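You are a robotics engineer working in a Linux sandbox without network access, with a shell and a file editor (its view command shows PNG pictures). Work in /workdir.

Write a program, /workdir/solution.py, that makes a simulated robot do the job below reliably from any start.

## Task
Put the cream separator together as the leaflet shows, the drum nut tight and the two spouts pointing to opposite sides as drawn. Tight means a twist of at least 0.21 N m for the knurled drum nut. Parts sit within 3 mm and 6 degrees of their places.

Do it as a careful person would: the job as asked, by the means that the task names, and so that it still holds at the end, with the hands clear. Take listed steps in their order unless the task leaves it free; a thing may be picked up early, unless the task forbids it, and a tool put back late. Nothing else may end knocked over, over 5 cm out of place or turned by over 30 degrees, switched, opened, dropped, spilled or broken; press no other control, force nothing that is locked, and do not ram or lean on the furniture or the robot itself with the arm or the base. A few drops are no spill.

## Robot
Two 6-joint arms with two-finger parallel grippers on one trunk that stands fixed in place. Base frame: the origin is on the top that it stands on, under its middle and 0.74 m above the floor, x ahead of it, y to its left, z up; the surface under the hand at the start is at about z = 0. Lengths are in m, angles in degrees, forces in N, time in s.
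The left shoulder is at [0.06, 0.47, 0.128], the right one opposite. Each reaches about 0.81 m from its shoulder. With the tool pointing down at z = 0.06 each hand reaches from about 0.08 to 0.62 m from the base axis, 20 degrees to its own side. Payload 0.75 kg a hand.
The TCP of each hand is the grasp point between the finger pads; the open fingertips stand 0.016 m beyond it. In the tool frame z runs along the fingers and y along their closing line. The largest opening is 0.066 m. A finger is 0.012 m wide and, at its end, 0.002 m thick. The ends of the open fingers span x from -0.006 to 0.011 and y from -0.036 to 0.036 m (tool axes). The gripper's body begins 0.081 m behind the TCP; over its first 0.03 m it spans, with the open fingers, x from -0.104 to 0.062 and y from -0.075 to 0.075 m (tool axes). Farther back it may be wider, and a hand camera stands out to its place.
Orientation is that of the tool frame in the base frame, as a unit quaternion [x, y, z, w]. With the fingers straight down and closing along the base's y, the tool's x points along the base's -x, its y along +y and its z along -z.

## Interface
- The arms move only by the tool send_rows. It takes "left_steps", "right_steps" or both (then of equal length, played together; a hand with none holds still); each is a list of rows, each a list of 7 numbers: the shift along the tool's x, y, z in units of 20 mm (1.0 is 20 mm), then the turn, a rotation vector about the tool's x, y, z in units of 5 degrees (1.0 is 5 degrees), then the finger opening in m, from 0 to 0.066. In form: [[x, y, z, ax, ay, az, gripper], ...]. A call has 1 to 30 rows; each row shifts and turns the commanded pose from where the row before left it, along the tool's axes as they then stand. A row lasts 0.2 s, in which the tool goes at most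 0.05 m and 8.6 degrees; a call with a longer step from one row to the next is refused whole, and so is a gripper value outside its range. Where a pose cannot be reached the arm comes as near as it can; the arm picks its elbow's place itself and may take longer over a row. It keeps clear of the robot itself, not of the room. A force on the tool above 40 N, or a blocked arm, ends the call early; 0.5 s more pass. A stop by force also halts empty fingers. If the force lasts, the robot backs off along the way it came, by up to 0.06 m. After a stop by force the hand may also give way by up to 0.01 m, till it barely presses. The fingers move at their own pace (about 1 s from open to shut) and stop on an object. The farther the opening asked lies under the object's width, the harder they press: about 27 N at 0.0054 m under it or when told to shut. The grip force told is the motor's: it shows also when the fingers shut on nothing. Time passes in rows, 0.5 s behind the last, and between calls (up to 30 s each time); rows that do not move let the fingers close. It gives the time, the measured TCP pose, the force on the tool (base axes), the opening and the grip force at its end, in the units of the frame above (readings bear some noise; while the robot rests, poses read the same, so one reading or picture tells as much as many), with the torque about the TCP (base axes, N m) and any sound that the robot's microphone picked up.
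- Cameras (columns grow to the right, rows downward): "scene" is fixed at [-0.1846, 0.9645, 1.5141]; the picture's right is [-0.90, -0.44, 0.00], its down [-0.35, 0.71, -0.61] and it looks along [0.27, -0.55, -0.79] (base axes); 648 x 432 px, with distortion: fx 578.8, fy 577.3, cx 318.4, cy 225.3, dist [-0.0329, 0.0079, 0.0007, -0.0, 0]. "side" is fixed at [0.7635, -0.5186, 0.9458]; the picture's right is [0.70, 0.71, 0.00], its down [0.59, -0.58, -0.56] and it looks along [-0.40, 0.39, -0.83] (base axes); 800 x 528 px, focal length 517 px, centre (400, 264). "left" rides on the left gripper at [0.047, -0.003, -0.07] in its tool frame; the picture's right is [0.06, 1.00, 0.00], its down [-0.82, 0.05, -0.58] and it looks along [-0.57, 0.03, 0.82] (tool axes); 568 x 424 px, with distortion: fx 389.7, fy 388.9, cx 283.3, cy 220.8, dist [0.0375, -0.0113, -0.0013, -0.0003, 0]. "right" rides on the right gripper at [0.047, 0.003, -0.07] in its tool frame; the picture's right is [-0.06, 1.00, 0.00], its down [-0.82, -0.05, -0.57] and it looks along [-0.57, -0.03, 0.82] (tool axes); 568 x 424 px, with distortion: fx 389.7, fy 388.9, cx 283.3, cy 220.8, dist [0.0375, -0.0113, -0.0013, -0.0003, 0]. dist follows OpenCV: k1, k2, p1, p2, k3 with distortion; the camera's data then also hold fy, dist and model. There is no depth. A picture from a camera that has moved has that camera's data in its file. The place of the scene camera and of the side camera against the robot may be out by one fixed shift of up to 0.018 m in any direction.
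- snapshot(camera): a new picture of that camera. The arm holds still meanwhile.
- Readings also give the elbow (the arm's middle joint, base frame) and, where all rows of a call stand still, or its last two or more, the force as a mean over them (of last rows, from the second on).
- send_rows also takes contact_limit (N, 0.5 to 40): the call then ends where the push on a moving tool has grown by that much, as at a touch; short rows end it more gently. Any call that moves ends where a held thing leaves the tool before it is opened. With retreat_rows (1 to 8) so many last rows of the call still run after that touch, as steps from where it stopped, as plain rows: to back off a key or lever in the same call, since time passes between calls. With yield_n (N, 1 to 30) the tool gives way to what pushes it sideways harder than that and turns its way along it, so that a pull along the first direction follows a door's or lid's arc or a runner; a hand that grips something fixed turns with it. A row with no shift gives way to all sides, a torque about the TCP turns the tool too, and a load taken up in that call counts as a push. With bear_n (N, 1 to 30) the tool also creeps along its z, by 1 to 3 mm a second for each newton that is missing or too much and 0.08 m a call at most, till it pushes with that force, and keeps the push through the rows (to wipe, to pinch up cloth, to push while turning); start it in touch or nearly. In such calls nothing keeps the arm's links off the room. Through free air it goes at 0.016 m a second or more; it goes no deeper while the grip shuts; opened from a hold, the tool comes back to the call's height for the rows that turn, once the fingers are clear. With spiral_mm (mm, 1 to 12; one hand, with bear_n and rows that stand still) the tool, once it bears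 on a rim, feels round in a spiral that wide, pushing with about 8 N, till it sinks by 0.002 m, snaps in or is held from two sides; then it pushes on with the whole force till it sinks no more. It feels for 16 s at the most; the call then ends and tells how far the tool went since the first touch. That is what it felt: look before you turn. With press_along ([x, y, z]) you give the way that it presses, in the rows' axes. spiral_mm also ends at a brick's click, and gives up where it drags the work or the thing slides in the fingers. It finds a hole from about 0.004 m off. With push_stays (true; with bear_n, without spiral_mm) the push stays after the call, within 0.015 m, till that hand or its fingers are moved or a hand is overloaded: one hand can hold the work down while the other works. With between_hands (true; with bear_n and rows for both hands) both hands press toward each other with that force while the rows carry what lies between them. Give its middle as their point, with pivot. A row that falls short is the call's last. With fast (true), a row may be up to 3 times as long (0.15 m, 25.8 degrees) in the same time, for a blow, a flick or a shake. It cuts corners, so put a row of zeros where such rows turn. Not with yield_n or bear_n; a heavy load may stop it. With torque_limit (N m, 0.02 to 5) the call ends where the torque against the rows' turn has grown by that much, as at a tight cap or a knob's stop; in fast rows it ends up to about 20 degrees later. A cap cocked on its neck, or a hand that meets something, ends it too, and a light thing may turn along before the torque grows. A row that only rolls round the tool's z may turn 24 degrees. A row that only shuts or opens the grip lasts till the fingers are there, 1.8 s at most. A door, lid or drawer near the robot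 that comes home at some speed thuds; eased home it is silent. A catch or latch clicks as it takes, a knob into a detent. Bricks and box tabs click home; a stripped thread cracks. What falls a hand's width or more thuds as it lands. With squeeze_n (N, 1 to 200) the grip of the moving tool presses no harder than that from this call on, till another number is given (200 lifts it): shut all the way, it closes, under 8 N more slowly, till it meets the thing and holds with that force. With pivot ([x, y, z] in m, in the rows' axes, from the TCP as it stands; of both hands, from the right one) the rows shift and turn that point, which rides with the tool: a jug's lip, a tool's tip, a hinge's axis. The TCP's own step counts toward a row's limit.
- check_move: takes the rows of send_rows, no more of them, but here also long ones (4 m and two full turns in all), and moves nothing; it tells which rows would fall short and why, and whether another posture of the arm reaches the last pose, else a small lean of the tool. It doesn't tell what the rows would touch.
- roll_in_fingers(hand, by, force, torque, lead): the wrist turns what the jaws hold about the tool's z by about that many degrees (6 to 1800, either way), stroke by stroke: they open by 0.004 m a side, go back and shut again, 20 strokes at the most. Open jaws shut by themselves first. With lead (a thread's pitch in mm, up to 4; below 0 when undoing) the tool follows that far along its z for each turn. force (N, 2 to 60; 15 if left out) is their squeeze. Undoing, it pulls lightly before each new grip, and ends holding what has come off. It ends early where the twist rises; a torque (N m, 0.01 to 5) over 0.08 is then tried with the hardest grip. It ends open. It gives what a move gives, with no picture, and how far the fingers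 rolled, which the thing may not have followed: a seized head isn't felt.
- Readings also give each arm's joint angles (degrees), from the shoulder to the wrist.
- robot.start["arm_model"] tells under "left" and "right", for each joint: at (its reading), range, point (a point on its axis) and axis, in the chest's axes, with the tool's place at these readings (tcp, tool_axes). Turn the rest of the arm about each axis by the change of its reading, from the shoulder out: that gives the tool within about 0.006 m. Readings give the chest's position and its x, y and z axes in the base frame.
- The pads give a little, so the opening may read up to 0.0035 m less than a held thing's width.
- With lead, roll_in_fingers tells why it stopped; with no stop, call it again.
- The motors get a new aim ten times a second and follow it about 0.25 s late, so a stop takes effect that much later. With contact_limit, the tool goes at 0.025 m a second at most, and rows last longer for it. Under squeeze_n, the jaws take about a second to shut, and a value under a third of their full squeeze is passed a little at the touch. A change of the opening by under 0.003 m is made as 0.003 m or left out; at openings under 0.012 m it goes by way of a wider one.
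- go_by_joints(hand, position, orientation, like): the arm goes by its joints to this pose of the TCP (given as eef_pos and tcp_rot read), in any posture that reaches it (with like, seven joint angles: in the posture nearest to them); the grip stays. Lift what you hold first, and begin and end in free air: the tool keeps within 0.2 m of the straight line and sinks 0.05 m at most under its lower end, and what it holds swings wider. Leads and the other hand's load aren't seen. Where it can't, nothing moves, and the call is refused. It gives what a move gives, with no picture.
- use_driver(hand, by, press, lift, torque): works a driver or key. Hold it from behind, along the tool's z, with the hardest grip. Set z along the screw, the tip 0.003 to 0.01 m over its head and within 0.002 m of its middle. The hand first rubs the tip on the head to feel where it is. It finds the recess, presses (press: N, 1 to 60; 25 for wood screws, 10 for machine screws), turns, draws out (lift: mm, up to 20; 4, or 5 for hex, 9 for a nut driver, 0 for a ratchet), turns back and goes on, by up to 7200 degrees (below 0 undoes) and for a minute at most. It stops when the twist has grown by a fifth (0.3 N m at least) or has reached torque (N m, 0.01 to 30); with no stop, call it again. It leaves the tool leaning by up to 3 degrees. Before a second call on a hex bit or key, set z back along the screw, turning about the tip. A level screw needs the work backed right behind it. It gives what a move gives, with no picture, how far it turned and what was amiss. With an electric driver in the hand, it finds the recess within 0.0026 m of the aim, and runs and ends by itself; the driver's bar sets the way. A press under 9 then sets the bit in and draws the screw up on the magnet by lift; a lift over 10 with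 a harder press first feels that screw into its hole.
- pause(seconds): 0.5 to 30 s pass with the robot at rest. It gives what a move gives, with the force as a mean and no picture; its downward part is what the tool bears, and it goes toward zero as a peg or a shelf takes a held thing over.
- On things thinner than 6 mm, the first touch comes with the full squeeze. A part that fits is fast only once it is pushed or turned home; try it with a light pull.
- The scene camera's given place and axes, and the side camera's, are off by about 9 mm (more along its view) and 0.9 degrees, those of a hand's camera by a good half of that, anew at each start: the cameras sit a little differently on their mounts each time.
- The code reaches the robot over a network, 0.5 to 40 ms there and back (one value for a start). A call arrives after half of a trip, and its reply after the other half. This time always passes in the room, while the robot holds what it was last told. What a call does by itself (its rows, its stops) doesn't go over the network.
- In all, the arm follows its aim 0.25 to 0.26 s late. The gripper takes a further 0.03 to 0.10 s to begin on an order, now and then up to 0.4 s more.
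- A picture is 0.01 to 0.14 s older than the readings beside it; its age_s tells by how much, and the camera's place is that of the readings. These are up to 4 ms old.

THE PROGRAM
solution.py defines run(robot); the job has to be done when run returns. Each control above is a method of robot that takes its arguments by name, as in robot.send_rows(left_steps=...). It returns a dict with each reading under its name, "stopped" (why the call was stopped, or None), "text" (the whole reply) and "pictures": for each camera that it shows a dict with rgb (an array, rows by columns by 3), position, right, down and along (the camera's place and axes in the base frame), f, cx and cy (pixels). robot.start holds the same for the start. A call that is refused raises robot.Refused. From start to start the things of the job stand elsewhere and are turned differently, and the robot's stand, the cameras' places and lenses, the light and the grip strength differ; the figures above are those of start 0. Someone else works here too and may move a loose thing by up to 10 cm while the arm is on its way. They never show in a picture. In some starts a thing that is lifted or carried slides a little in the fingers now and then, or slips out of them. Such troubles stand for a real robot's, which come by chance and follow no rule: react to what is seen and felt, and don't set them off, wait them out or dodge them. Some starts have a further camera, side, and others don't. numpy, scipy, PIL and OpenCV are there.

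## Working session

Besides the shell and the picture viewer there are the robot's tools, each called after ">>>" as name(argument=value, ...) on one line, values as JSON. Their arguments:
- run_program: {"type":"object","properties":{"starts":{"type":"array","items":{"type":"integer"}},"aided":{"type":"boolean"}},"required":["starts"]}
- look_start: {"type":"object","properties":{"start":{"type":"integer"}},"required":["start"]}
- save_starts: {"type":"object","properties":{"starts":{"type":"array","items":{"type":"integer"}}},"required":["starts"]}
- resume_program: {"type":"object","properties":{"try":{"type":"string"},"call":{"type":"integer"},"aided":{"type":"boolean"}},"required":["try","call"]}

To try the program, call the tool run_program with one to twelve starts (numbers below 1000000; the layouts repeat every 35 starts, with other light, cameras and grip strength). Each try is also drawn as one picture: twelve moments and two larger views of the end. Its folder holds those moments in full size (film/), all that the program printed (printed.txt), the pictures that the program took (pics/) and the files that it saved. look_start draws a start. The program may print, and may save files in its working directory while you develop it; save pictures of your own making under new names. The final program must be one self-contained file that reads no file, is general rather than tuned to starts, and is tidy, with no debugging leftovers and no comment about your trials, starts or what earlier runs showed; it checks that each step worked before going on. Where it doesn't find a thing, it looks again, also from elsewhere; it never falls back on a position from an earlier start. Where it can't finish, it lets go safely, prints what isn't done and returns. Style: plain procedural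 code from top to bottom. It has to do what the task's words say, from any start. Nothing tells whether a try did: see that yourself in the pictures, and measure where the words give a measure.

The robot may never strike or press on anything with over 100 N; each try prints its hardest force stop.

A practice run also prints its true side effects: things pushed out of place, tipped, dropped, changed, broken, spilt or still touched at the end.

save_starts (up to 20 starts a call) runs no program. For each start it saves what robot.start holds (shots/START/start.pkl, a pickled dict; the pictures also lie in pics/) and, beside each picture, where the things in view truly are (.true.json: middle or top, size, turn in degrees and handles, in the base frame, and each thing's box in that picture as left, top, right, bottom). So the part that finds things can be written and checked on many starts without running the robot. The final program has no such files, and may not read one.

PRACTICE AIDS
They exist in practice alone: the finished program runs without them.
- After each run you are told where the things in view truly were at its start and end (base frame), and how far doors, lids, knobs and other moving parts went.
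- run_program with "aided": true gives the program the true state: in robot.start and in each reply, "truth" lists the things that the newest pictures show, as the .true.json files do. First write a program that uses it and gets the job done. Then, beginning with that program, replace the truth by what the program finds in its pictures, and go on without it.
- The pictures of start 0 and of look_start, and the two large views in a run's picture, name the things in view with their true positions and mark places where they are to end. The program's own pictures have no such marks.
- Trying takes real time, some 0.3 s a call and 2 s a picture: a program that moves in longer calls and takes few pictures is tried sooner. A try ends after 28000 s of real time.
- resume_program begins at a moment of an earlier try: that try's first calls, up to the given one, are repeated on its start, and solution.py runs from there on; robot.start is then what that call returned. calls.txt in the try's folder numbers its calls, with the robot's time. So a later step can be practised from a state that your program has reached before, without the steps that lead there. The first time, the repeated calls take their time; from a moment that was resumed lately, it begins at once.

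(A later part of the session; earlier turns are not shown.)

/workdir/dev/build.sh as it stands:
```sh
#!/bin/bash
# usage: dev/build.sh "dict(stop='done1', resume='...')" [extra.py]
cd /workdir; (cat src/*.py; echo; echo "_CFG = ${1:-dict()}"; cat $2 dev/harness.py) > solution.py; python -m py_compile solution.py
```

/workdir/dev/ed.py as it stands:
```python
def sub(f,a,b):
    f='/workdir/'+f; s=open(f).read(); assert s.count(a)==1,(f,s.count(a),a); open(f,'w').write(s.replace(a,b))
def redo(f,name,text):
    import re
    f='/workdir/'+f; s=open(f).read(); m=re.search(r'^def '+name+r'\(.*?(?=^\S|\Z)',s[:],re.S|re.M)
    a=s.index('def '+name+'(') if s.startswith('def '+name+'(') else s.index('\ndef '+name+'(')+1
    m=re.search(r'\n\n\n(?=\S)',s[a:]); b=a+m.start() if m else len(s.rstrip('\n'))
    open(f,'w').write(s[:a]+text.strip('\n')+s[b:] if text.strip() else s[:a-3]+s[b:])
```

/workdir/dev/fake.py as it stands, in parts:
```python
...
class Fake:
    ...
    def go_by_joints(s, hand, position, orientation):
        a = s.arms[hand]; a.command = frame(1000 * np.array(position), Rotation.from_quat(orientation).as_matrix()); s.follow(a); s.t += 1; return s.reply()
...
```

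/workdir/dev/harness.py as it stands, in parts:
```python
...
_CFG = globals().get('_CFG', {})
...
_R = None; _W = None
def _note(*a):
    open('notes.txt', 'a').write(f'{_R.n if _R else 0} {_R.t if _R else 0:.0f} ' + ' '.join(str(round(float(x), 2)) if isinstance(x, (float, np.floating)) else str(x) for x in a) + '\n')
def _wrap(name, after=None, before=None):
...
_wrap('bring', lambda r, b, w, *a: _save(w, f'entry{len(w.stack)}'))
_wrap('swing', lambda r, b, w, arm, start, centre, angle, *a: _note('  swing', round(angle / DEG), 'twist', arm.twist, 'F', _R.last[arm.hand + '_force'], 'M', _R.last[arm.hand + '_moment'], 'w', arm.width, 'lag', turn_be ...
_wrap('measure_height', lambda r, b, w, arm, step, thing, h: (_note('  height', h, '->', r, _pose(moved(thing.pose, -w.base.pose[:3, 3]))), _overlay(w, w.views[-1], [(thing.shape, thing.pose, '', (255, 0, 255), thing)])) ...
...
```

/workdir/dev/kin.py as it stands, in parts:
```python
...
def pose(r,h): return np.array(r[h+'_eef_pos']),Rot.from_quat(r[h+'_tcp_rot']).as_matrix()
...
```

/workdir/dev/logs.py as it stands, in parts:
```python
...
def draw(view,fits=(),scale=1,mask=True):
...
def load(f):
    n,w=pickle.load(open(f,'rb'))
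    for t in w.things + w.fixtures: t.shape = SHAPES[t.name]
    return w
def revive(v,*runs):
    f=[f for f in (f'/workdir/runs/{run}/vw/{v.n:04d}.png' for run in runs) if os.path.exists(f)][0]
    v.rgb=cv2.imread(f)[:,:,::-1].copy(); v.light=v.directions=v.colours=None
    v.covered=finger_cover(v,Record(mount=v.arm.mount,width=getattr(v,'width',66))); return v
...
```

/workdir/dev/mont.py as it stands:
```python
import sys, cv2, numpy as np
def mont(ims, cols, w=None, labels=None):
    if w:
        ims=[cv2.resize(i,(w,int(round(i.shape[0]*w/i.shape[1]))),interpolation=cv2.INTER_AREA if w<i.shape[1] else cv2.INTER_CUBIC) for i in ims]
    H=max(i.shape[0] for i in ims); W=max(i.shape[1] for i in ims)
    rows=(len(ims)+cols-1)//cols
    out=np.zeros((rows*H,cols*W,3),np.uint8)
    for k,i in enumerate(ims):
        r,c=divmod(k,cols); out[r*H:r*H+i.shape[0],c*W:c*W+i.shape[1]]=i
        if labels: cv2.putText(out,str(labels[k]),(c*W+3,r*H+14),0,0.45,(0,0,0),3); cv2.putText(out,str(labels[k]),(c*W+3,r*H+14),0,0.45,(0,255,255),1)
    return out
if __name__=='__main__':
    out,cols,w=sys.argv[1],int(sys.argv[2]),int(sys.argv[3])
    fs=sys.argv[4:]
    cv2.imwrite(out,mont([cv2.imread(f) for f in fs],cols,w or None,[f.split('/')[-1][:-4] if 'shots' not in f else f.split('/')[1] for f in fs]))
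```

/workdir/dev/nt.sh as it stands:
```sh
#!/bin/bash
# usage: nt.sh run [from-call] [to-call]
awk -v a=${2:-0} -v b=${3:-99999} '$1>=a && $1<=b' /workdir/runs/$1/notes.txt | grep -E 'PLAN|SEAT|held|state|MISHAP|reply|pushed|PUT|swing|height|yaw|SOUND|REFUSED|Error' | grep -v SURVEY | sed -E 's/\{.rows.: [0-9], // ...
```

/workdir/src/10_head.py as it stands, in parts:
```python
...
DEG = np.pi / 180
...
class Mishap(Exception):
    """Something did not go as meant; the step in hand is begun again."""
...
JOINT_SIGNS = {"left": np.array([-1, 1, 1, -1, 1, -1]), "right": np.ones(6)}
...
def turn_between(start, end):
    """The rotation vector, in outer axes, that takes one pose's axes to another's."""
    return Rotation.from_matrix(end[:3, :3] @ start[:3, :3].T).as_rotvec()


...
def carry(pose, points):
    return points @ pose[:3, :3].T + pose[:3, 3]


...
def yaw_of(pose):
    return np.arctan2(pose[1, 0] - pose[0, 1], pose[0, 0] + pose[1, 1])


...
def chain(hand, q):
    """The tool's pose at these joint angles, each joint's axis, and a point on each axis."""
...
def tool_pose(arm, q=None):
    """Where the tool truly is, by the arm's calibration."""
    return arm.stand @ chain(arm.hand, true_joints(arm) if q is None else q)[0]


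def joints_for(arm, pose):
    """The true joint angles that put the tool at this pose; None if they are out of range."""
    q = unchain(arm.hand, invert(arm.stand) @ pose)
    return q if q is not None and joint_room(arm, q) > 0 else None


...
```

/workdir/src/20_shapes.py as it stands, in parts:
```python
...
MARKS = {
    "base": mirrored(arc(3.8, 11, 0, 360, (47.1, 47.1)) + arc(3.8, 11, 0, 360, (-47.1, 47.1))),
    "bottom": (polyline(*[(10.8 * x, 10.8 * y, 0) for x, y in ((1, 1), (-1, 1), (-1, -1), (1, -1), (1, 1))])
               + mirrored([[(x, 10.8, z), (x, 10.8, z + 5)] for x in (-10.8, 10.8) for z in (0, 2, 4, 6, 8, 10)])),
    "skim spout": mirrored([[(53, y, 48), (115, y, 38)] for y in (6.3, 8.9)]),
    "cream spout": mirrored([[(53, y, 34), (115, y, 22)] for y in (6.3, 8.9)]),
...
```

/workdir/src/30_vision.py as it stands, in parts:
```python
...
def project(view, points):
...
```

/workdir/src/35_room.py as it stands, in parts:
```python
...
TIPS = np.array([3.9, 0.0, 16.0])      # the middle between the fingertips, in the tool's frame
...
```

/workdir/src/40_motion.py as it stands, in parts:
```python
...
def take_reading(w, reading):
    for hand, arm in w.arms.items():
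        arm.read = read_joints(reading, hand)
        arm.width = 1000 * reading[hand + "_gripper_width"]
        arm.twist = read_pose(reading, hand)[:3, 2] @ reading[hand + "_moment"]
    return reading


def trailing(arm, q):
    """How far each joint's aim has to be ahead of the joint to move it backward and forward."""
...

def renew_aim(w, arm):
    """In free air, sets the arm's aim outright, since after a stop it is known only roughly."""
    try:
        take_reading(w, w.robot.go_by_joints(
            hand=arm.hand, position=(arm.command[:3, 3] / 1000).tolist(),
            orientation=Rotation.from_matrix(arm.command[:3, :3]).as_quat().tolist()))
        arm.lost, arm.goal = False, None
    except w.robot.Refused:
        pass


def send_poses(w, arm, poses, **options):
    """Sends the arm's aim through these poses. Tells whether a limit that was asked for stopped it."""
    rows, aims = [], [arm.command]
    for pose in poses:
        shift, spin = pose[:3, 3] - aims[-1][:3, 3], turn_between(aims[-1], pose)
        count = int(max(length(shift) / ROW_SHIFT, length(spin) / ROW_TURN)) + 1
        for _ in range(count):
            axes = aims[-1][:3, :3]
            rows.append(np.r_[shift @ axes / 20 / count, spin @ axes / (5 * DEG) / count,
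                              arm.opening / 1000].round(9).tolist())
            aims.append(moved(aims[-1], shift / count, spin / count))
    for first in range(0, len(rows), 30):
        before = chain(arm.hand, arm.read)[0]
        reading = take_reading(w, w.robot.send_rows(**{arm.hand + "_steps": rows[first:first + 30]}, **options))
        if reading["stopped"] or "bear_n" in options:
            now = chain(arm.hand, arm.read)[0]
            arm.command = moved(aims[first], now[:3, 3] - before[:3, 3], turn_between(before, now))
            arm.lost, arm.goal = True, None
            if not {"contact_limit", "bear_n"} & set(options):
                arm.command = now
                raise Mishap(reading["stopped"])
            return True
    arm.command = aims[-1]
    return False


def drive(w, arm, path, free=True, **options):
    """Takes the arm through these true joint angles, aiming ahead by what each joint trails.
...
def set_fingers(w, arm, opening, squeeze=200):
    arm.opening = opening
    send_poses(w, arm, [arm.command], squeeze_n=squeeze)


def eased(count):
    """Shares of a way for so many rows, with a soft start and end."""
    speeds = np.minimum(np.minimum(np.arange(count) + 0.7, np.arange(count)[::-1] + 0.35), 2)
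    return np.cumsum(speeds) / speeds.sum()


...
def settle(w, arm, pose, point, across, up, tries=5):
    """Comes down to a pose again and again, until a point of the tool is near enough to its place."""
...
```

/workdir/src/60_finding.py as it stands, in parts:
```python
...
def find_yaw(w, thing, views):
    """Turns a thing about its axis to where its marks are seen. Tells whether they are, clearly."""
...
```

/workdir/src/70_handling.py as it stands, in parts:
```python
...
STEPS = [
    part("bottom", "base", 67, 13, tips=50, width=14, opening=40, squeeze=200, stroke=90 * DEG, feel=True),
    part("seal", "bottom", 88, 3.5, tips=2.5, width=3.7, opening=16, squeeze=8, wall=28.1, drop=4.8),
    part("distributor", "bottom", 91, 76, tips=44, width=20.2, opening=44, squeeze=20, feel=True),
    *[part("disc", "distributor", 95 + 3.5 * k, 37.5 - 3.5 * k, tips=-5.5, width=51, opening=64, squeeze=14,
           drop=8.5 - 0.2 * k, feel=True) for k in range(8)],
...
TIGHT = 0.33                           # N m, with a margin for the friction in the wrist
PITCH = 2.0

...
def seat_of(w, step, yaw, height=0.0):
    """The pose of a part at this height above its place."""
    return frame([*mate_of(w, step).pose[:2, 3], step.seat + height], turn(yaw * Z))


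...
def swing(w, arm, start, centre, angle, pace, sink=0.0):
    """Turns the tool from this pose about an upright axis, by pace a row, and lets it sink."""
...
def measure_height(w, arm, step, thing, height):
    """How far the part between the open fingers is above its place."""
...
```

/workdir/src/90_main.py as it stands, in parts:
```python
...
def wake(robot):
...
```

```bash
cd /workdir && grep -E 'fingers|settle' runs/020_start26/notes.txt | tail -12 | cut -c1-160; grep -hE 'fingers \(0' runs/0{17,18,19,20}_*/notes.txt | awk '{print $4,$5,$7,$9}' | sort | awk '{k=$1 $2; if($3<8) print}' | awk '{printf "%s%s:%s/%s ", $1,$2,$3,$4}'; echo; grep -c "left the tool" runs/0{17,18,19,20}_*/notes.txt | tr '\n' ' '; grep -h -B3 "reply.*left the tool" runs/0{17,18,19,20}_*/notes.txt | cut -c1-150
```

```text
127 235   fingers (24,) width 24.1 force 0.1
133 244   settle 0 first [-0.6  -0.1  -0.99] end [-0.6  -0.1  -0.99] [0.01 0.18 0.06]
134 246   fingers (0, 200) width 1.0 force 32.7
134 246 MISHAP the fingers did not get the bowl
135 247   fingers (24,) width 24.1 force 0.0
141 256   settle 0 first [-0.19 -0.73 -0.47] end [-0.19 -0.73 -0.47] [ 0.11  0.16 -0.05]
142 257   fingers (0, 200) width 1.0 force 32.8
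142 257 MISHAP the fingers did not get the bowl
143 258   fingers (24,) width 24.1 force 0.1
152 274   settle 3 first [-1.01 -0.46  0.42] end [ 0.64 -0.28 -0.35] [-0.02 -0.06 -0.21]
153 275   fingers (0, 200) width 1.0 force 33.0
153 275 MISHAP the fingers did not get the bowl
(0,10):0.0/15.0 (0,200):1.0/32.7 (0,200):1.0/32.8 (0,200):1.0/32.9 (0,200):1.0/33.0 (0,200):1.4/30.5 (0,200):1.5/22.0 (0,200):1.9/31.8 (0,200):2.0/32.9 (0,200):2.1/32.0 (0,200):2.2/22.6 (0,200):2.3/32.2 (0,200):2.4/32.9 (0,200):2.5/33.1 (0,200):2.9/26.8 (0,200):2.9/33.3 (0,200):3.2/30.5 (0,200):3.2/31.6 (0,200):3.2/33.2 (0,200):5.3/33.0 (0,200):5.5/26.9 (0,200):5.5/32.4 (0,200):5.5/32.9 (0,200):5.6/22.3 (0,200):5.6/26.4 (0,200):6.0/31.7 (0,200):6.4/31.1 (0,200):6.4/31.4 (0,200):6.5/21.9 (0,200):6.5/31.9 (0,200):6.5/32.3 (0,200):6.5/32.9 (0,200):6.5/33.4 (0,200):6.6/32.9 (0,200):6.7/31.4 (0,200):6.8/32.6 (0,8):2.9/7.8 (0,8):3.0/8.2 (0,8):3.2/7.9 (0,8):3.2/8.2 (0,8):3.2/8.5 (0,8):3.2/8.5 (0,8):3.2/9.5 (0,8):3.4/10.7 (0,8):3.5/8.8 (0.0,200):0.0/25.3 (0.0,200):3.3/33.0 (0.0,200):5.6/32.7 (0.0,200):6.6/33.3 (0.0,200):6.7/33.1 
runs/017_start0/notes.txt:0 runs/017_start13/notes.txt:0 runs/017_start16/notes.txt:0 runs/017_start30/notes.txt:0 runs/018_start0/notes.txt:2 runs/019_start10/notes.txt:0 runs/019_start3/notes.txt:0 runs/019_start4/notes.txt:0 runs/019_start5/notes.txt:0 runs/019_start6/notes.txt:0 runs/019_start7/notes.txt:0 runs/019_start8/notes.txt:0 runs/019_start9/notes.txt:0 runs/020_start11/notes.txt:2 runs/020_start12/notes.txt:0 runs/020_start14/notes.txt:0 runs/020_start15/notes.txt:2 runs/020_start17/notes.txt:2 runs/020_start19/notes.txt:4 runs/020_start20/notes.txt:0 runs/020_start21/notes.txt:0 runs/020_start22/notes.txt:0 runs/020_start23/notes.txt:2 runs/020_start24/notes.txt:0 runs/020_start26/notes.txt:0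 181 432   view 181 left play [ 0.02  0.03  0.06 -0.   -0.04  0.03] base:0.84[-0.1  0.9 -0.1] skim spout:0.76 tap:0.86 float:0.89 hood:0.98 disc:0.76 b
182 435   settle 0 first [-0.9  -0.55 -0.07] end [-0.9  -0.55 -0.07] [-0.11  0.01 -0.17]
183 437   fingers (0, 9) width 49.4 force 7.7
184 439   reply send_rows stopped in row 4 (left hand): the held thing left the tool; the commanded pose is now the measured one
--
245 508   view 245 right play [ 0.   -0.01 -0.02 -0.01 -0.   -0.01] disc:0.95 disc:0.93 hood:0.99[-0.  0. -0.] missed []
245 508   height 0.44 -> 0.86 [  0.28  -1.54 154.86] lean [-0.13  0.01]
246 509   fingers (0, 14) width 31.0 force 13.2
247 514   reply send_rows stopped in row 17 (right hand): the held thing left the tool; the commanded pose is now the measured one
--
226 483   view 226 right play [ 0.   -0.01  0.01 -0.01  0.01  0.05] distributor:0.98 disc:0.94 disc:0.99 disc:0.92 disc:0.88 disc:0.91 disc:0.95 hood:
226 483   height 2.95 -> 3.14 [  0.08  -1.52 157.14] lean [0.07 0.82]
227 485   fingers (0, 14) width 30.4 force 11.6
228 488   reply send_rows stopped in row 10 (right hand): the held thing left the tool; the commanded pose is now the measured one
--
312 605   view 312 left play [ 0.01 -0.01 -0.01 -0.    0.01  0.02] float:0.97 hood:0.98[-0.  -0.  -0.1] missed []
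312 605   height -0.13 -> 0.41 [ -0.18   0.07 154.41] lean [-0.41  0.23]
313 606   fingers (0, 14) width 31.3 force 12.2
314 611   reply send_rows stopped in row 14 (left hand): the held thing left the tool; the commanded pose is now the measured one
--
149 265   settle 1 first [1.45 0.71 1.94] end [ 1.06 -0.09 -0.07] [-0.07 -0.07 -0.2 ]
150 267   fingers (0, 14) width 31.3 force 12.3
151 269 CHECKPOINT hold3 cpu 33 22:38:51 MB 312
152 271   reply send_rows stopped in row 7 (right hand): the held thing left the tool; the commanded pose is now the measured one
--
184 336   swing 100 twist -0.01 F [-4.4, 13.0, -2.8] M [-0.16, -0.04, -0.1] w 48.4 lag [-0.58 -0.4   0.16] [ 2.   -0.14  8.49]
185 336   view 185 left play [-0.01 -0.02 -0.02  0.   -0.02  0.  ] float:0.96 missed ['disc', 'disc']
185 336   height 10.3 -> 10.42 [ -0.61   0.12 164.42] lean [0.11 0.18]
186 339   reply send_rows stopped in row 1 (left hand): the held thing left the tool; the commanded pose is now the measured one
--
53 96   settle 1 first [-1.37  0.55 -0.89] end [-0.19 -0.01 -0.69] [ 0.16  0.11 -0.13]
54 97   fingers (0, 200) width 5.5 force 32.9
55 99 CHECKPOINT hold0 cpu 17 22:30:51 MB 264
56 102   reply send_rows stopped in row 11 (right hand): the held thing left the tool; the commanded pose is now the measured one
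```

```bash
cd /workdir && python dev/mont.py dev/v/m.png 3 568 $(ls runs/020_start23/vw/*.png | tail -9)
```

```text
(no output)
```

View /workdir/dev/v/m.png

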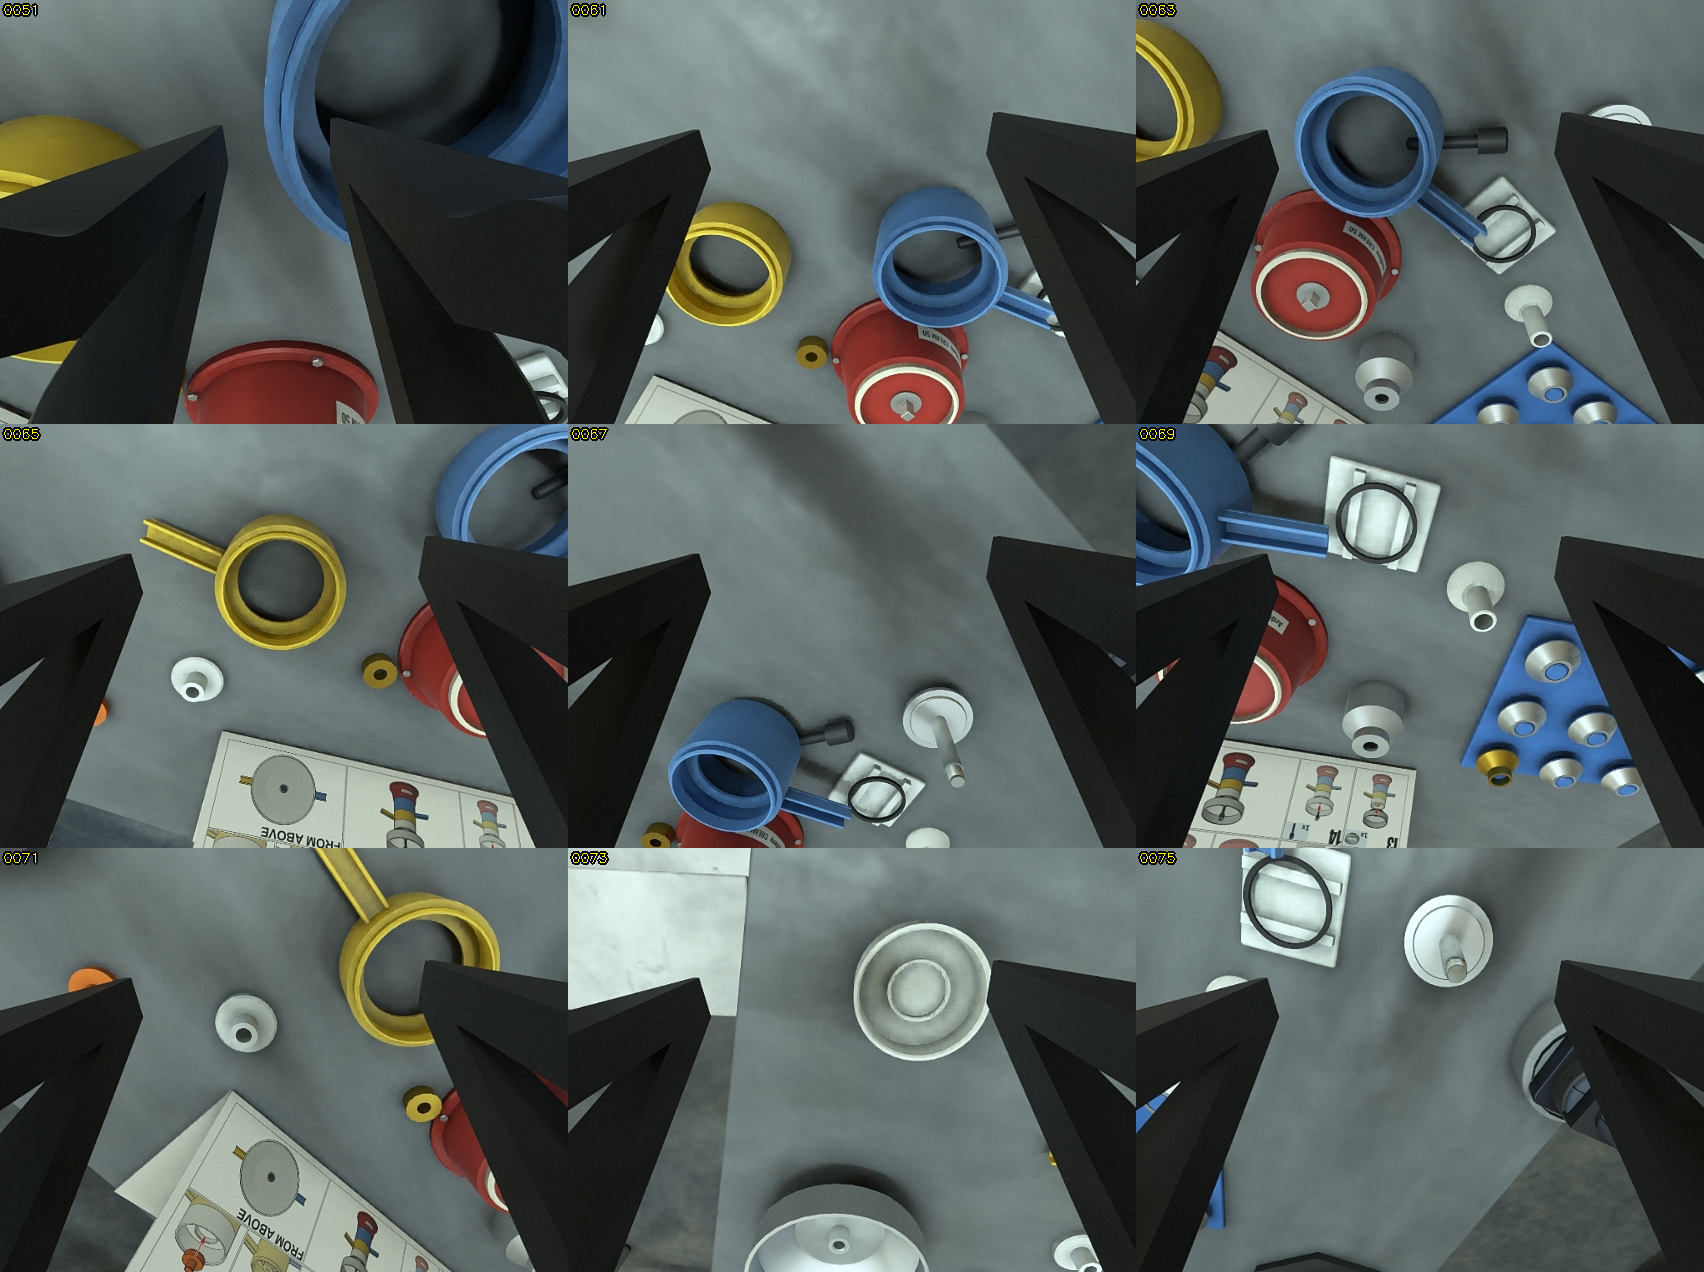

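```bash
cd /workdir && cat dev/ed.py && python - <<'E'
import sys; sys.path.insert(0,'dev')
from ed import *
redo('src/40_motion.py','renew_aim','''def renew_aim(w, arm):
    """In free air, sets the arm's aim outright, since rows drift and after a stop it is known only roughly."""
    try:
        take_reading(w, w.robot.go_by_joints(
            hand=arm.hand, position=(arm.command[:3, 3] / 1000).tolist(),
            orientation=Rotation.from_matrix(arm.command[:3, :3]).as_quat().tolist(),
            like=np.insert(arm.read * JOINT_SIGNS[arm.hand] / DEG, 2, 0).tolist()))
        arm.lost, arm.goal = False, None
    except w.robot.Refused:
        pass
''')
sub('src/40_motion.py','''if not {"contact_limit", "bear_n"} & set(options):''','''if not {"torque_limit", "bear_n"} & set(options) or "left the tool" in (reading["stopped"] or ""):''')
redo('src/70_handling.py','swing','''def swing(w, arm, step, grip, height, start, end, pace, **options):
    """Turns the hand about the machine's axis from one angle to another, by pace a row, the way
    that the thread leads from this height. Tells whether a limit stopped it."""
    angles = start + (end - start) * eased(int(abs(end - start) / pace + 2.2))
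    path = [joints_for(arm, seat_of(w, step, w.plan.seat_yaw + angle,
                                    height + PITCH * (angle - start) / (360 * DEG)) @ grip) for angle in angles]
    if any(q is None for q in path):
        raise Mishap("a turn is out of reach")
    return drive(w, arm, path, arm.opening > 0, **options)
''')
sub('src/70_handling.py','PITCH = 2.0','PITCH = 1.5')
sub('dev/harness.py',[l for l in open('dev/harness.py').read().split('\n') if l.startswith("_wrap('swing'")][0],
"""def _swung(r, b, w, arm, step, grip, height, start, end, pace, **k):
    want = seat_of(w, step, w.plan.seat_yaw + end, height + PITCH * (end - start) / (360 * DEG)) @ grip
    _note('  swing', round(start / DEG), round(end / DEG), r, 'twist', arm.twist, 'F', _R.last[arm.hand + '_force'], 'M', _R.last[arm.hand + '_moment'], 'w', arm.width, 'lag', turn_between(want, tool_pose(arm)) / DEG, (tool_pose(arm) - want)[:3, 3])
_wrap('swing', _swung)""")
E
cat > dev/e4.py <<'E'
def experiment(robot):
    w = wake(robot); take_reading(w, robot.start); robot.n = _CFG['call']
    arm, step = w.working, STEPS[len(w.stack)] if 'only' not in _CFG else STEPS[len(w.stack):][0]
    global _STEP; _STEP = step
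    nut = arm.held; arm.held = None; nut.state = 'loose'; arm.opening = step.opening
    arm.command = chain(arm.hand, arm.read + trailing(arm, arm.read).mean(0))[0]
    half, height = step.stroke / 2, 1.0
    def truth():
        _note('  TRUTH', [(t.get('name'), {k: v for k, v in t.items() if k not in ('name', 'box', 'size', 'handles')}) for t in (_R.last.get('truth') or []) if 'drum' in str(t.get('name'))])
    _wrap2 = None
    for k in range(_CFG.get('strokes', 4)):
        renew_aim(w, arm)
        if k: swing(w, arm, step, w.plan.grip, height, at, half, 8 * DEG)
        settle(w, arm, seat_of(w, step, w.plan.seat_yaw + half, height) @ w.plan.grip, TIPS, 1.2, 1.2, 3)
        height = measure_height(w, arm, step, nut, height); _note(str(_R.log[-1]['r'].get('truth'))[:1500])
        set_fingers(w, arm, 0, 200); big = False
        for a in np.arange(50, -50, -_CFG.get('inc', 8)):
            at = (a - _CFG.get('inc', 8)) * DEG
            swing(w, arm, step, w.plan.grip, height - (50 - a) / 240, a * DEG, at, 3 * DEG)
            if abs(arm.twist) > _CFG.get('most', .45): big = True; break
        set_fingers(w, arm, step.opening); _note('  opened twist', arm.twist, _R.last[arm.hand + '_moment'])
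        if big: break
    height = measure_height(w, arm, step, nut, height); _note(str(_R.log[-1]['r'].get('truth'))[:1500])
E
ls runs/020_start17/ck; dev/build.sh "dict(only=[0,1,12,13], resume='/workdir/runs/020_start17/ck/0314_mishap.pkl', call=282)" dev/e4.py; sed -n 279,284p runs/020_start17/calls.txt
```

```text
def sub(f,a,b):
    f='/workdir/'+f; s=open(f).read(); assert s.count(a)==1,(f,s.count(a),a); open(f,'w').write(s.replace(a,b))
def redo(f,name,text):
    import re
    f='/workdir/'+f; s=open(f).read(); m=re.search(r'^def '+name+r'\(.*?(?=^\S|\Z)',s[:],re.S|re.M)
    a=s.index('def '+name+'(') if s.startswith('def '+name+'(') else s.index('\ndef '+name+'(')+1
    m=re.search(r'\n\n\n(?=\S)',s[a:]); b=a+m.start() if m else len(s.rstrip('\n'))
    open(f,'w').write(s[:a]+text.strip('\n')+s[b:] if text.strip() else s[:a-3]+s[b:])
0073_survey.pkl
0086_hold0.pkl
0096_entry0.pkl
0104_done1.pkl
0115_hold1.pkl
0120_entry1.pkl
0124_done2.pkl
0137_hold2.pkl
0144_entry2.pkl
0152_done3.pkl
0161_hold3.pkl
0167_entry3.pkl
0314_mishap.pkl
279 535.5 s send_rows
280 536.4 s send_rows
281 540.2 s send_rows
282 540.2 s snapshot
283 541.9 s send_rows
284 545.9 s send_rows
```

>>> resume_program(try="020_start17", call=282, aided=true)

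```text
start 17: the program ran to its end; ended at 621 s after 55 calls; force stops 0; side effects: none; picture: runs/021_start17/film.png
truly, at the start (base frame, m): drum bottom middle [0.183, -0.09, 0.05], turned 132.0 degrees; drum seal middle [0.29, 0.041, 0.018], turned -96.0 degrees; milk distributor middle [0.567, 0.428, 0.027], turned 89.0 degrees; cone disc middle [0.319, 0.472, 0.028], turned -95.0 degrees; cone disc middle [0.312, 0.393, 0.028], turned -95.0 degrees; cone disc middle [0.306, 0.313, 0.028], turned -95.0 degrees; cone disc middle [0.398, 0.466, 0.028], turned -95.0 degrees; cone disc middle [0.392, 0.386, 0.028], turned -95.0 degrees; cone disc middle [0.385, 0.306, 0.028], turned -95.0 degrees; cone disc middle [0.478, 0.459, 0.028], turned -95.0 degrees; cone disc middle [0.472, 0.38, 0.028], turned -95.0 degrees; brass top disc middle [0.465, 0.3, 0.032], turned -95.0 degrees; drum hood middle [0.353, 0.175, 0.031], turned 138.0 degrees; skim milk spout middle [0.297, -0.197, 0.034], turned -92.0 degrees; cream spout middle [0.445, -0.202, 0.027], turned -83.0 degrees; float chamber middle [0.232, -0.373, 0.019], turned 92.0 degrees
truly, at the end (base frame, m): drum bottom middle [0.41, 0.03, 0.117], turned 176.0 degrees; drum seal middle [0.41, 0.03, 0.09], turned -46.0 degrees; milk distributor middle [0.567, 0.428, 0.027], turned 89.0 degrees; cone disc middle [0.319, 0.472, 0.028], turned -95.0 degrees; cone disc middle [0.312, 0.393, 0.028], turned -95.0 degrees; cone disc middle [0.306, 0.313, 0.028], turned -95.0 degrees; cone disc middle [0.398, 0.466, 0.028], turned -95.0 degrees; cone disc middle [0.392, 0.386, 0.028], turned -95.0 degrees; cone disc middle [0.385, 0.306, 0.028], turned -95.0 degrees; cone disc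 middle [0.478, 0.459, 0.028], turned -95.0 degrees; cone disc middle [0.472, 0.38, 0.028], turned -95.0 degrees; brass top disc middle [0.465, 0.3, 0.032], turned -95.0 degrees; drum hood middle [0.41, 0.03, 0.123], turned 126.0 degrees; skim milk spout middle [0.297, -0.197, 0.034], turned -92.0 degrees; cream spout middle [0.445, -0.202, 0.027], turned -83.0 degrees; float chamber middle [0.232, -0.373, 0.019], turned 92.0 degrees
calls 337 t 620.5 cpu 3 steps 3
```

```bash
cd /workdir; grep -vE "^[0-9]+ [0-9]+ +view" runs/021_start17/notes.txt | sed -E 's/ +/ /g' | python -c "
import sys,re
for l in sys.stdin:
    if \"'name'\" in l or 'middle' in l: print(re.findall(r\"(drum \w+)[^}]*?turn\w*': ([-\d.]+)\",l) or l[:600])
    else: print(l[:150].rstrip())"
```

```text
284 543 settle 1 first [ 1.81 -0.32 3.73] end [0.24 0.73 0.31] [-0.5 0.16 -0.2 ]
285 543 height 1.0 -> 1.33 [ -1.03 0.12 155.33] lean [ 0.48 -0.25]
285 543 [{'name': 'drum bottom', 'centre': [0.41, 0.03, 0.117], 'size': [0.064, 0.064, 0.1], 'yaw': 175.0, 'tilt': 0, 'foot_top_z': [0.067, 0.167]}, {'name': 'drum seal', 'centre': [0.41, 0.03, 0.09], 'size': [0.06, 0.06, 0.004], 'yaw': -46.0, 'tilt': 0, 'foot_top_z': [0.088, 0.092]}, {'name': 'milk distributor', 'centre': [0.567, 0.428, 0.027], 'size': [0.05, 0.05, 0.054], 'yaw': 89.0, 'tilt': 0, 'foot_top_z': [0.0, 0.054]}, {'name': 'cone disc', 'centre': [0.319, 0.472, 0.028], 'size': [0.051, 0.051, 0.015], 'yaw': -95.0, 'tilt': 0, 'foot_top_z': [0.021, 0.036]}, {'name': 'cone disc', 'centr
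286 544 fingers (0, 200) width 30.9 force 33.3
287 546 swing 50 42 False twist -0.03 F [6.9, -12.3, 1.9] M [0.27, 0.08, 0.13] w 30.9 lag [0.08 0.09 0.51] [ 0.45 -0.13 0.06]
288 547 swing 42 34 False twist -0.03 F [6.2, -9.4, -1.0] M [0.12, -0.04, 0.08] w 30.9 lag [0.21 0.09 0.19] [ 0.31 -0.19 0.08]
289 549 swing 34 26 False twist -0.03 F [4.9, -7.8, -0.2] M [0.09, -0.02, 0.07] w 30.9 lag [ 0.01 -0.04 0.17] [0.27 0.18 0. ]
290 550 swing 26 18 False twist -0.03 F [7.8, -10.9, 1.8] M [0.22, 0.08, 0.09] w 30.9 lag [ 0.25 0.27 -0.02] [ 0.44 -0.05 -0.02]
291 552 swing 18 10 False twist -0.01 F [7.7, -10.8, 2.5] M [0.27, 0.09, 0.07] w 30.9 lag [0.1 0.12 0.21] [0.59 0.49 0.03]
292 554 swing 10 2 False twist 0.04 F [6.2, -8.7, -0.2] M [0.23, 0.03, 0.01] w 30.9 lag [-0.11 -0.04 0.22] [0.45 0.51 0.04]
293 555 swing 2 -6 False twist -0.0 F [-6.5, 6.3, -1.8] M [0.16, 0.08, 0.01] w 30.9 lag [0.02 0.31 0.15] [ 0.94 0.84 -0.23]
294 557 swing -6 -14 False twist -0.05 F [-6.8, 8.0, -4.4] M [-0.06, -0.24, 0.13] w 30.7 lag [0.25 0.29 0.6 ] [ 0.63 0.66 -0.24]
295 558 swing -14 -22 False twist -0.18 F [-8.1, 8.3, -2.6] M [-0.14, -0.2, 0.26] w 30.3 lag [0.01 0.27 0.72] [0.39 0.74 0.05]
296 560 swing -22 -30 False twist -0.3 F [-8.2, 8.4, -3.4] M [-0.08, -0.21, 0.41] w 30.3 lag [-0.23 0.55 1.46] [0.58 0.74 0.26]
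297 561 swing -30 -38 False twist -0.38 F [-7.8, 7.0, -3.7] M [-0.05, -0.11, 0.46] w 30.7 lag [0.08 0.62 1.37] [0.62 0.5 0.28]
298 563 swing -38 -46 False twist -0.25 F [-8.6, 8.9, -3.7] M [-0.1, -0.24, 0.37] w 31.0 lag [-0.08 0.4 0.88] [0.54 0.36 0.33]
299 564 swing -46 -54 False twist 0.01 F [-10.5, 9.9, -4.1] M [-0.11, -0.25, 0.1] w 30.4 lag [0.06 0.13 0.12] [ 0.3 -0.34 0.29]
300 565 fingers (48,) width 47.5 force 0.0
300 565 opened twist -0.01 [-0.05, -0.14, 0.07]
302 570 swing -54 50 False twist 0.01 F [-4.8, 7.4, -2.8] M [-0.11, -0.03, -0.05] w 47.5 lag [0.02 0.06 0.07] [1.41 0.32 0.47]
303 572 settle 1 first [1.39 0.33 0.9 ] end [ 0.13 -0.23 -0.41] [ 0.02 -0.19 0. ]
304 572 height 1.33 -> 0.87 [ -0.7 0.18 154.87] lean [ 0.35 -0.21]
304 572 [{'name': 'drum bottom', 'centre': [0.41, 0.03, 0.117], 'size': [0.064, 0.064, 0.1], 'yaw': 175.0, 'tilt': 0, 'foot_top_z': [0.067, 0.167]}, {'name': 'drum seal', 'centre': [0.41, 0.03, 0.09], 'size': [0.06, 0.06, 0.004], 'yaw': -46.0, 'tilt': 0, 'foot_top_z': [0.088, 0.092]}, {'name': 'milk distributor', 'centre': [0.567, 0.428, 0.027], 'size': [0.05, 0.05, 0.054], 'yaw': 89.0, 'tilt': 0, 'foot_top_z': [0.0, 0.054]}, {'name': 'cone disc', 'centre': [0.319, 0.472, 0.028], 'size': [0.051, 0.051, 0.015], 'yaw': -95.0, 'tilt': 0, 'foot_top_z': [0.021, 0.036]}, {'name': 'cone disc', 'centr
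305 573 fingers (0, 200) width 31.0 force 33.5
306 575 swing 50 42 False twist -0.14 F [1.7, -3.6, 0.3] M [-0.05, -0.14, 0.14] w 31.0 lag [-0.4 0.32 0.62] [ 0.48 0.25 -0.31]
307 576 swing 42 34 False twist -0.05 F [6.9, -11.8, 2.6] M [0.29, 0.09, 0.15] w 30.4 lag [0.05 0.24 0.42] [-0.39 0.39 -0.37]
308 578 swing 34 26 False twist -0.41 F [6.6, -11.7, 3.1] M [0.25, 0.08, 0.52] w 30.3 lag [-0.39 0.52 1.57] [-0.05 0.5 -0.34]
309 579 swing 26 18 False twist -0.31 F [7.0, -10.5, 1.4] M [0.2, 0.08, 0.38] w 30.9 lag [-0.38 0.73 1.27] [ 0.89 0.14 -0.08]
310 581 swing 18 10 False twist -0.09 F [5.6, -8.8, 0.9] M [0.25, -0.06, 0.19] w 30.9 lag [-0.19 0.27 0.67] [ 0.37 0.23 -0.12]
311 582 swing 10 2 False twist -0.09 F [4.7, -8.2, -1.0] M [0.15, -0.02, 0.14] w 30.3 lag [-0.26 0.08 0.46] [ 0.7 0.24 -0.08]
312 584 swing 2 -6 False twist -0.44 F [-7.5, 8.8, -0.6] M [-0.11, -0.15, 0.51] w 30.4 lag [-0.37 0.66 1.76] [ 0.29 0.93 -0.26]
313 586 swing -6 -14 False twist -0.24 F [-4.9, 5.6, 0.5] M [0.04, -0.14, 0.32] w 31.0 lag [-0.33 0.58 1.28] [ 1.3 -0.16 -0.12]
314 587 swing -14 -22 False twist -0.11 F [-4.8, 5.5, 0.0] M [-0.09, -0.21, 0.19] w 30.7 lag [-0.35 0.16 0.59] [ 0.9 0.05 -0.03]
315 589 swing -22 -30 False twist -0.2 F [-6.6, 6.7, 0.1] M [-0.03, -0.08, 0.25] w 30.3 lag [-0.19 0.33 0.69] [0.83 0.35 0.05]
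316 590 swing -30 -38 False twist -0.45 F [-10.1, 9.1, -0.3] M [-0.14, -0.12, 0.53] w 30.4 lag [-0.13 0.86 1.92] [ 1.17 0.26 -0.04]
317 592 swing -38 -46 False twist -0.23 F [-9.4, 8.8, 0.9] M [-0.11, -0.26, 0.36] w 31.0 lag [-0.2 0.66 1.21] [ 0.82 -0.52 -0.11]
318 593 swing -46 -54 False twist -0.09 F [-11.2, 9.0, 0.2] M [-0.1, -0.22, 0.2] w 30.7 lag [-0.06 0.35 0.42] [ 0.78 -0.24 -0.06]
319 595 fingers (48,) width 47.7 force 0.1
319 595 opened twist 0.01 [-0.11, -0.12, 0.05]
321 599 swing -54 50 False twist -0.01 F [-4.4, 8.0, -2.5] M [-0.16, 0.01, -0.05] w 47.7 lag [-0.1 -0.06 0.03] [-0.12 0.95 1.33]
322 601 settle 1 first [-0.1 0.92 1.77] end [0.33 0.29 0.63] [-0.06 0.08 -0.2 ]
323 601 height 0.87 -> 0.84 [ -0.73 0.18 154.84] lean [ 0.28 -0.33]
323 601 [{'name': 'drum bottom', 'centre': [0.41, 0.03, 0.117], 'size': [0.064, 0.064, 0.1], 'yaw': 175.0, 'tilt': 0, 'foot_top_z': [0.067, 0.167]}, {'name': 'drum seal', 'centre': [0.41, 0.03, 0.09], 'size': [0.06, 0.06, 0.004], 'yaw': -47.0, 'tilt': 0, 'foot_top_z': [0.088, 0.092]}, {'name': 'milk distributor', 'centre': [0.567, 0.428, 0.027], 'size': [0.05, 0.05, 0.054], 'yaw': 89.0, 'tilt': 0, 'foot_top_z': [0.0, 0.054]}, {'name': 'cone disc', 'centre': [0.319, 0.472, 0.028], 'size': [0.051, 0.051, 0.015], 'yaw': -95.0, 'tilt': 0, 'foot_top_z': [0.021, 0.036]}, {'name': 'cone disc', 'centr
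324 602 fingers (0, 200) width 30.9 force 32.7
325 604 swing 50 42 False twist -0.21 F [6.2, -7.5, -0.5] M [-0.03, -0.11, 0.22] w 31.0 lag [-0.43 0.09 1. ] [1.18 0.28 0.67]
326 606 swing 42 34 False twist 0.01 F [6.9, -10.5, 3.1] M [0.32, 0.09, 0.1] w 30.4 lag [ 0.02 -0.04 0.13] [ 1.16 -0.03 0.55]
327 607 swing 34 26 False twist -0.3 F [7.7, -11.2, 3.0] M [0.22, 0.04, 0.39] w 30.3 lag [-0.42 0.33 1.49] [0.7 0.27 0.58]
328 609 swing 26 18 False twist -0.35 F [7.1, -11.9, 3.4] M [0.19, 0.12, 0.41] w 30.9 lag [-0.55 0.17 1.44] [0.77 0.14 0.52]
329 610 swing 18 10 False twist -0.19 F [6.3, -10.2, 3.3] M [0.24, 0.11, 0.25] w 31.0 lag [-0.39 0.02 0.71] [ 1.09 -0.24 0.66]
330 612 swing 10 2 False twist -0.01 F [8.3, -11.3, 2.7] M [0.26, 0.04, 0.07] w 30.3 lag [-0.35 -0.16 0.18] [ 1.04 -0.18 0.69]
331 613 swing 2 -6 False twist -0.42 F [-8.6, 10.9, 0.0] M [-0.08, -0.04, 0.45] w 30.3 lag [-0.33 0.63 1.57] [0.74 0.61 0.46]
332 615 swing -6 -14 False twist -0.31 F [-4.5, 5.8, -0.1] M [0.06, -0.1, 0.38] w 31.0 lag [-0.38 0.4 1.2 ] [ 1.19 -0.4 0.55]
333 616 swing -14 -22 False twist -0.16 F [-7.8, 8.9, 0.1] M [-0.12, -0.19, 0.23] w 30.9 lag [-0.35 0.07 0.76] [ 1. -0.82 0.49]
334 618 swing -22 -30 False twist -0.12 F [-5.3, 4.8, -0.5] M [0.04, -0.17, 0.2] w 30.3 lag [-0.07 0.2 0.56] [ 1.07 -0.37 0.38]
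335 620 swing -30 -38 False twist -0.49 F [-5.9, 5.3, 0.4] M [0.05, 0.09, 0.49] w 30.4 lag [-0.11 0.65 1.65] [0.86 0.14 0.45]
336 620 fingers (48,) width 48.4 force 0.1
336 620 opened twist 0.0 [-0.15, -0.13, 0.05]
337 620 height 0.84 -> 0.45 [ -0.24 0.32 154.45] lean [ 0.01 -0.51]
337 620 [{'name': 'drum bottom', 'centre': [0.41, 0.03, 0.117], 'size': [0.064, 0.064, 0.1], 'yaw': 176.0, 'tilt': 0, 'foot_top_z': [0.067, 0.167]}, {'name': 'drum seal', 'centre': [0.41, 0.03, 0.09], 'size': [0.06, 0.06, 0.004], 'yaw': -46.0, 'tilt': 0, 'foot_top_z': [0.088, 0.092]}, {'name': 'milk distributor', 'centre': [0.567, 0.428, 0.027], 'size': [0.05, 0.05, 0.054], 'yaw': 89.0, 'tilt': 0, 'foot_top_z': [0.0, 0.054]}, {'name': 'cone disc', 'centre': [0.319, 0.472, 0.028], 'size': [0.051, 0.051, 0.015], 'yaw': -95.0, 'tilt': 0, 'foot_top_z': [0.021, 0.036]}, {'name': 'cone disc', 'centr
337 620 CHECKPOINT end cpu 3 03:11:37 MB 123
```

```bash
cd /workdir && dev/nt.sh 020_start21 | cut -c1-140; grep -h "yaw base" runs/0{17,18,19,20}_*/notes.txt | awk '{printf "%s ", $NF}'; ls runs/020_start21/ov | tr '\n' ' '
```

```text
64 115 yaw base True 0.0 -> -0.74
64 115 yaw cream spout True 0.0 -> -86.38
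64 115 yaw seal True 0.0 -> -169.03
64 115 yaw skim spout True 0.0 -> -94.53
64 115 PLAN skim spout [282. -35. 0.] ('right', 'tilt', 0, 'pick', 154, 'place', -22, 'cost', 1.7)
69 129 yaw skim spout True -94.5 -> -92.96
79 148 held right q 0.7 share 0.2 change [-2.2 1.1 -1.6] [-1.1 -0.6 1.2] fit-hold [-0.1 -0.0 0.3] lean [-0.8 -0.4] w 6.6
82 156 state lower 7.9 [0.1 0.3 2.4] yaw 89.2 lean [-0.3 -0.0] F [1.4, 1.5, 2.9]
83 157 state lower 3.9 [0.2 0.6 0.7] yaw 89.2 lean [-0.4 -0.1] F [1.0, 2.2, 7.5]
87 161 SEAT skim spout 0.7 65 [0.0 0.5 65.4] lean [-0.0 0.0] mate [0. 0.]
87 161 yaw skim spout True 89.2 -> 87.68
87 161 PLAN cream spout [464. -216. 0.] ('right', 'tilt', 7, 'pick', 22, 'place', 18, 'cost', 0.5)
89 164 yaw cream spout True -86.3 -> -86.67
96 174 held right q 0.4 share 0.2 change [2.3 -0.2 -0.3] [-0.4 0.6 -1.4] fit-hold [-0.3 -0.1 0.3] lean [0.4 -0.4] w 6.4
99 182 state lower 8.3 [-0.4 -0.4 1.5] yaw -90.7 lean [0.0 0.0] F [9.0, 9.1, 2.6]
100 184 state lower 3.1 [-0.0 0.0 0.0] yaw -90.7 lean [-0.0 -0.1] F [8.3, 7.9, 3.4]
104 188 SEAT cream spout 0.8 125 [-0.3 1.2 125.8] lean [-0.0 -0.0] mate [0.0 0.6]
104 188 yaw cream spout True -90.7 -> -89.72
104 188 PLAN chamber [300. -443. 0.] ('right', 'tilt', 7, 'pick', 15, 'place', 98, 'cost', 1.0)
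114 206 held right q 0.7 share 0.5 change [-1.2 0.6 -0.0] [-0.2 0.0 -0.9] fit-hold [-0.0 -0.0 0.1] lean [-0.0 0.0] w 3.2
117 215 state lower 8.3 [0.2 0.2 1.4] yaw 82.7 lean [-0.1 0.0] F [7.7, 8.1, 2.7]
118 216 state lower 2.9 [0.2 0.6 0.6] yaw 83.0 lean [-0.3 -0.0] F [7.7, 9.5, 3.2]
122 221 SEAT chamber 0.8 171 [-0.1 1.3 171.5] lean [-0.0 -0.1] mate [-0.2 1.2]
122 221 PLAN float [292. -298. 0.] ('right', 'tilt', 14, 'pick', 30, 'place', 48, 'cost', 1.7)
131 236 held right q 0.6 share 0.6 change [-0.2 0.7 -0.1] [-0.2 -0.2 0.0] fit-hold [-0.0 0.0 0.0] lean [-0.0 -0.6] w 14.8
137 248 state lower 6.7 [-0.2 0.2 3.9] yaw 17.6 lean [-0.0 0.0] F [9.1, 9.9, 3.7]
138 249 state lower 5.5 [-0.5 0.1 0.7] yaw 17.5 lean [-0.2 -0.1] F [10.0, 9.1, 4.3]
142 253 SEAT float 0.8 183 [-0.5 1.5 183.5] lean [-0.3 -0.5] mate [-0.0 1.4]
142 253 PLAN bowl [501. -493. 0.] ('right', 'tilt', 14, 'pick', -15, 'place', -2, 'cost', 0.8)
152 273 held right q 0.7 share 0.1 change [-8.7 0.2 -0.4] [0.5 -0.3 4.7] fit-hold [-0.0 -0.1 0.1] lean [-0.1 -0.3] w 1.4
156 282 state lower 6.4 [0.4 -0.1 2.8] yaw 12.6 lean [-0.2 0.] F [8.0, 8.3, 4.1]
157 283 state lower 4.4 [0.4 -0.3 0.7] yaw 12.5 lean [-0.4 -0.1] F [8.0, 6.8, 4.3]
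161 289 SEAT bowl 0.8 203 [-0.1 0.6 203.0] lean [0.1 -0.0] mate [-0.0 1.4]
161 289 PLAN tap [649. -367. 0.] ('right', 'tilt', 28, 'pick', 15, 'place', 48, 'cost', 2.5)
170 308 held right q 0.8 share 0.6 change [-0.4 0.5 -0.9] [-0.2 0.1 0.1] fit-hold [-0.2 -0.2 0.5] lean [0.1 0.0] w 20.4
173 314 state lower 8.8 [0.4 0.7 14.1] yaw 32.7 lean [-0.2 0.2] F [7.7, 9.2, 5.9]
174 315 state lower 6.6 [0.2 0.4 6.6] yaw 32.7 lean [-0.2 0.1] F [8.5, 8.5, 5.5]
175 317 state lower 8.2 [0.0 0.4 -0.6] yaw 32.7 lean [-0.2 0.0] F [8.5, 8.7, 6.1]
176 317 held right q 0.8 share 0.6 change [0.0 0.1 -0.2] [-0. 0.0 -0.] fit-hold [-0.1 -0.1 0.3] lean [-0.2 0.0] w 20.4
180 321 SEAT tap 0.8 213 [-0.3 0.8 212.9] lean [-0.0 -0.1] mate [-0.5 0.3]
-0.73 -0.75 -0.54 -0.42 -0.87 0.37 0.37 -0.22 0.38 -0.64 -0.77 0.1 0.29 0.14 0.47 0.3 0.29 0.0 -0.74 -0.03 -0.35 -0.21 0.25 0008.jpg 0010.jpg 0012.jpg 0014.jpg 0016.jpg 0019.jpg 0021.jpg 0023.jpg 0025.jpg 0027.jpg 0029.jpg 0031.jpg 0034.jpg 0036.jpg 0038.jpg 0041.jpg 0043.jpg 0045.jpg 0047.jpg 0049.jpg 0051.jpg 0053.jpg 0055.jpg 0057.jpg 0059.jpg 0062.jpg 0064.jpg 0067.jpg 0069.jpg 0071.jpg 0079.jpg 0087.jpg 0089.jpg 0091.jpg 0096.jpg 0104.jpg 0106.jpg 0108.jpg 0114.jpg 0122.jpg 0124.jpg 0126.jpg 0131.jpg 0142.jpg 0144.jpg 0146.jpg 0152.jpg 0161.jpg 0163.jpg 0165.jpg 0170.jpg 0176.jpg 0180.jpg 
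```

```bash
cd /workdir && dev/nt.sh 020_start20 | grep yaw | grep -v state; python - <<'E'
import sys; sys.path.insert(0,'dev')
from logs import *
run='020_start21'
w=load(sorted(glob.glob(f'runs/{run}/ck/*end.pkl'))[-1]); ims=[]
for v in w.views:
    if v.n<87: continue
    revive(v,run); o=[]; items=[]
    for t in w.stack[:2]:
        p=t.pose.copy(); ok=find_yaw(w,t,[v]); o.append((t.name,ok,round(yaw_of(t.pose)/DEG,1)))
        if ok:
            E=np.array(MARKS[t.name],float); P=carry(t.pose,np.vstack([np.linspace(a,b,20) for a,b in E])); items.append((project(v,P),'',(0,0,255)))
        t.pose=p
    if items: print(v.n,o); ims.append(draw(v,items,1,False))
cv2.imwrite('dev/v/m.png',mont(ims[:9],3))
E
```

```text
60 99 yaw base True 0.0 -> 0.0
60 99 yaw cream spout True 0.0 -> -91.47
60 99 yaw seal True 0.0 -> -12.08
60 99 yaw skim spout True 0.0 -> 107.97
64 108 yaw skim spout True 107.9 -> 108.69
81 139 yaw skim spout True 90.0 -> 88.74
86 149 yaw cream spout True -91.4 -> -90.75
104 180 yaw cream spout True -90.0 -> -89.61
104 [('skim spout', False, np.float64(87.7)), ('cream spout', True, np.float64(-89.8))]
152 [('skim spout', False, np.float64(87.7)), ('cream spout', True, np.float64(-89.8))]
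161 [('skim spout', False, np.float64(87.7)), ('cream spout', True, np.float64(-95.3))]
```

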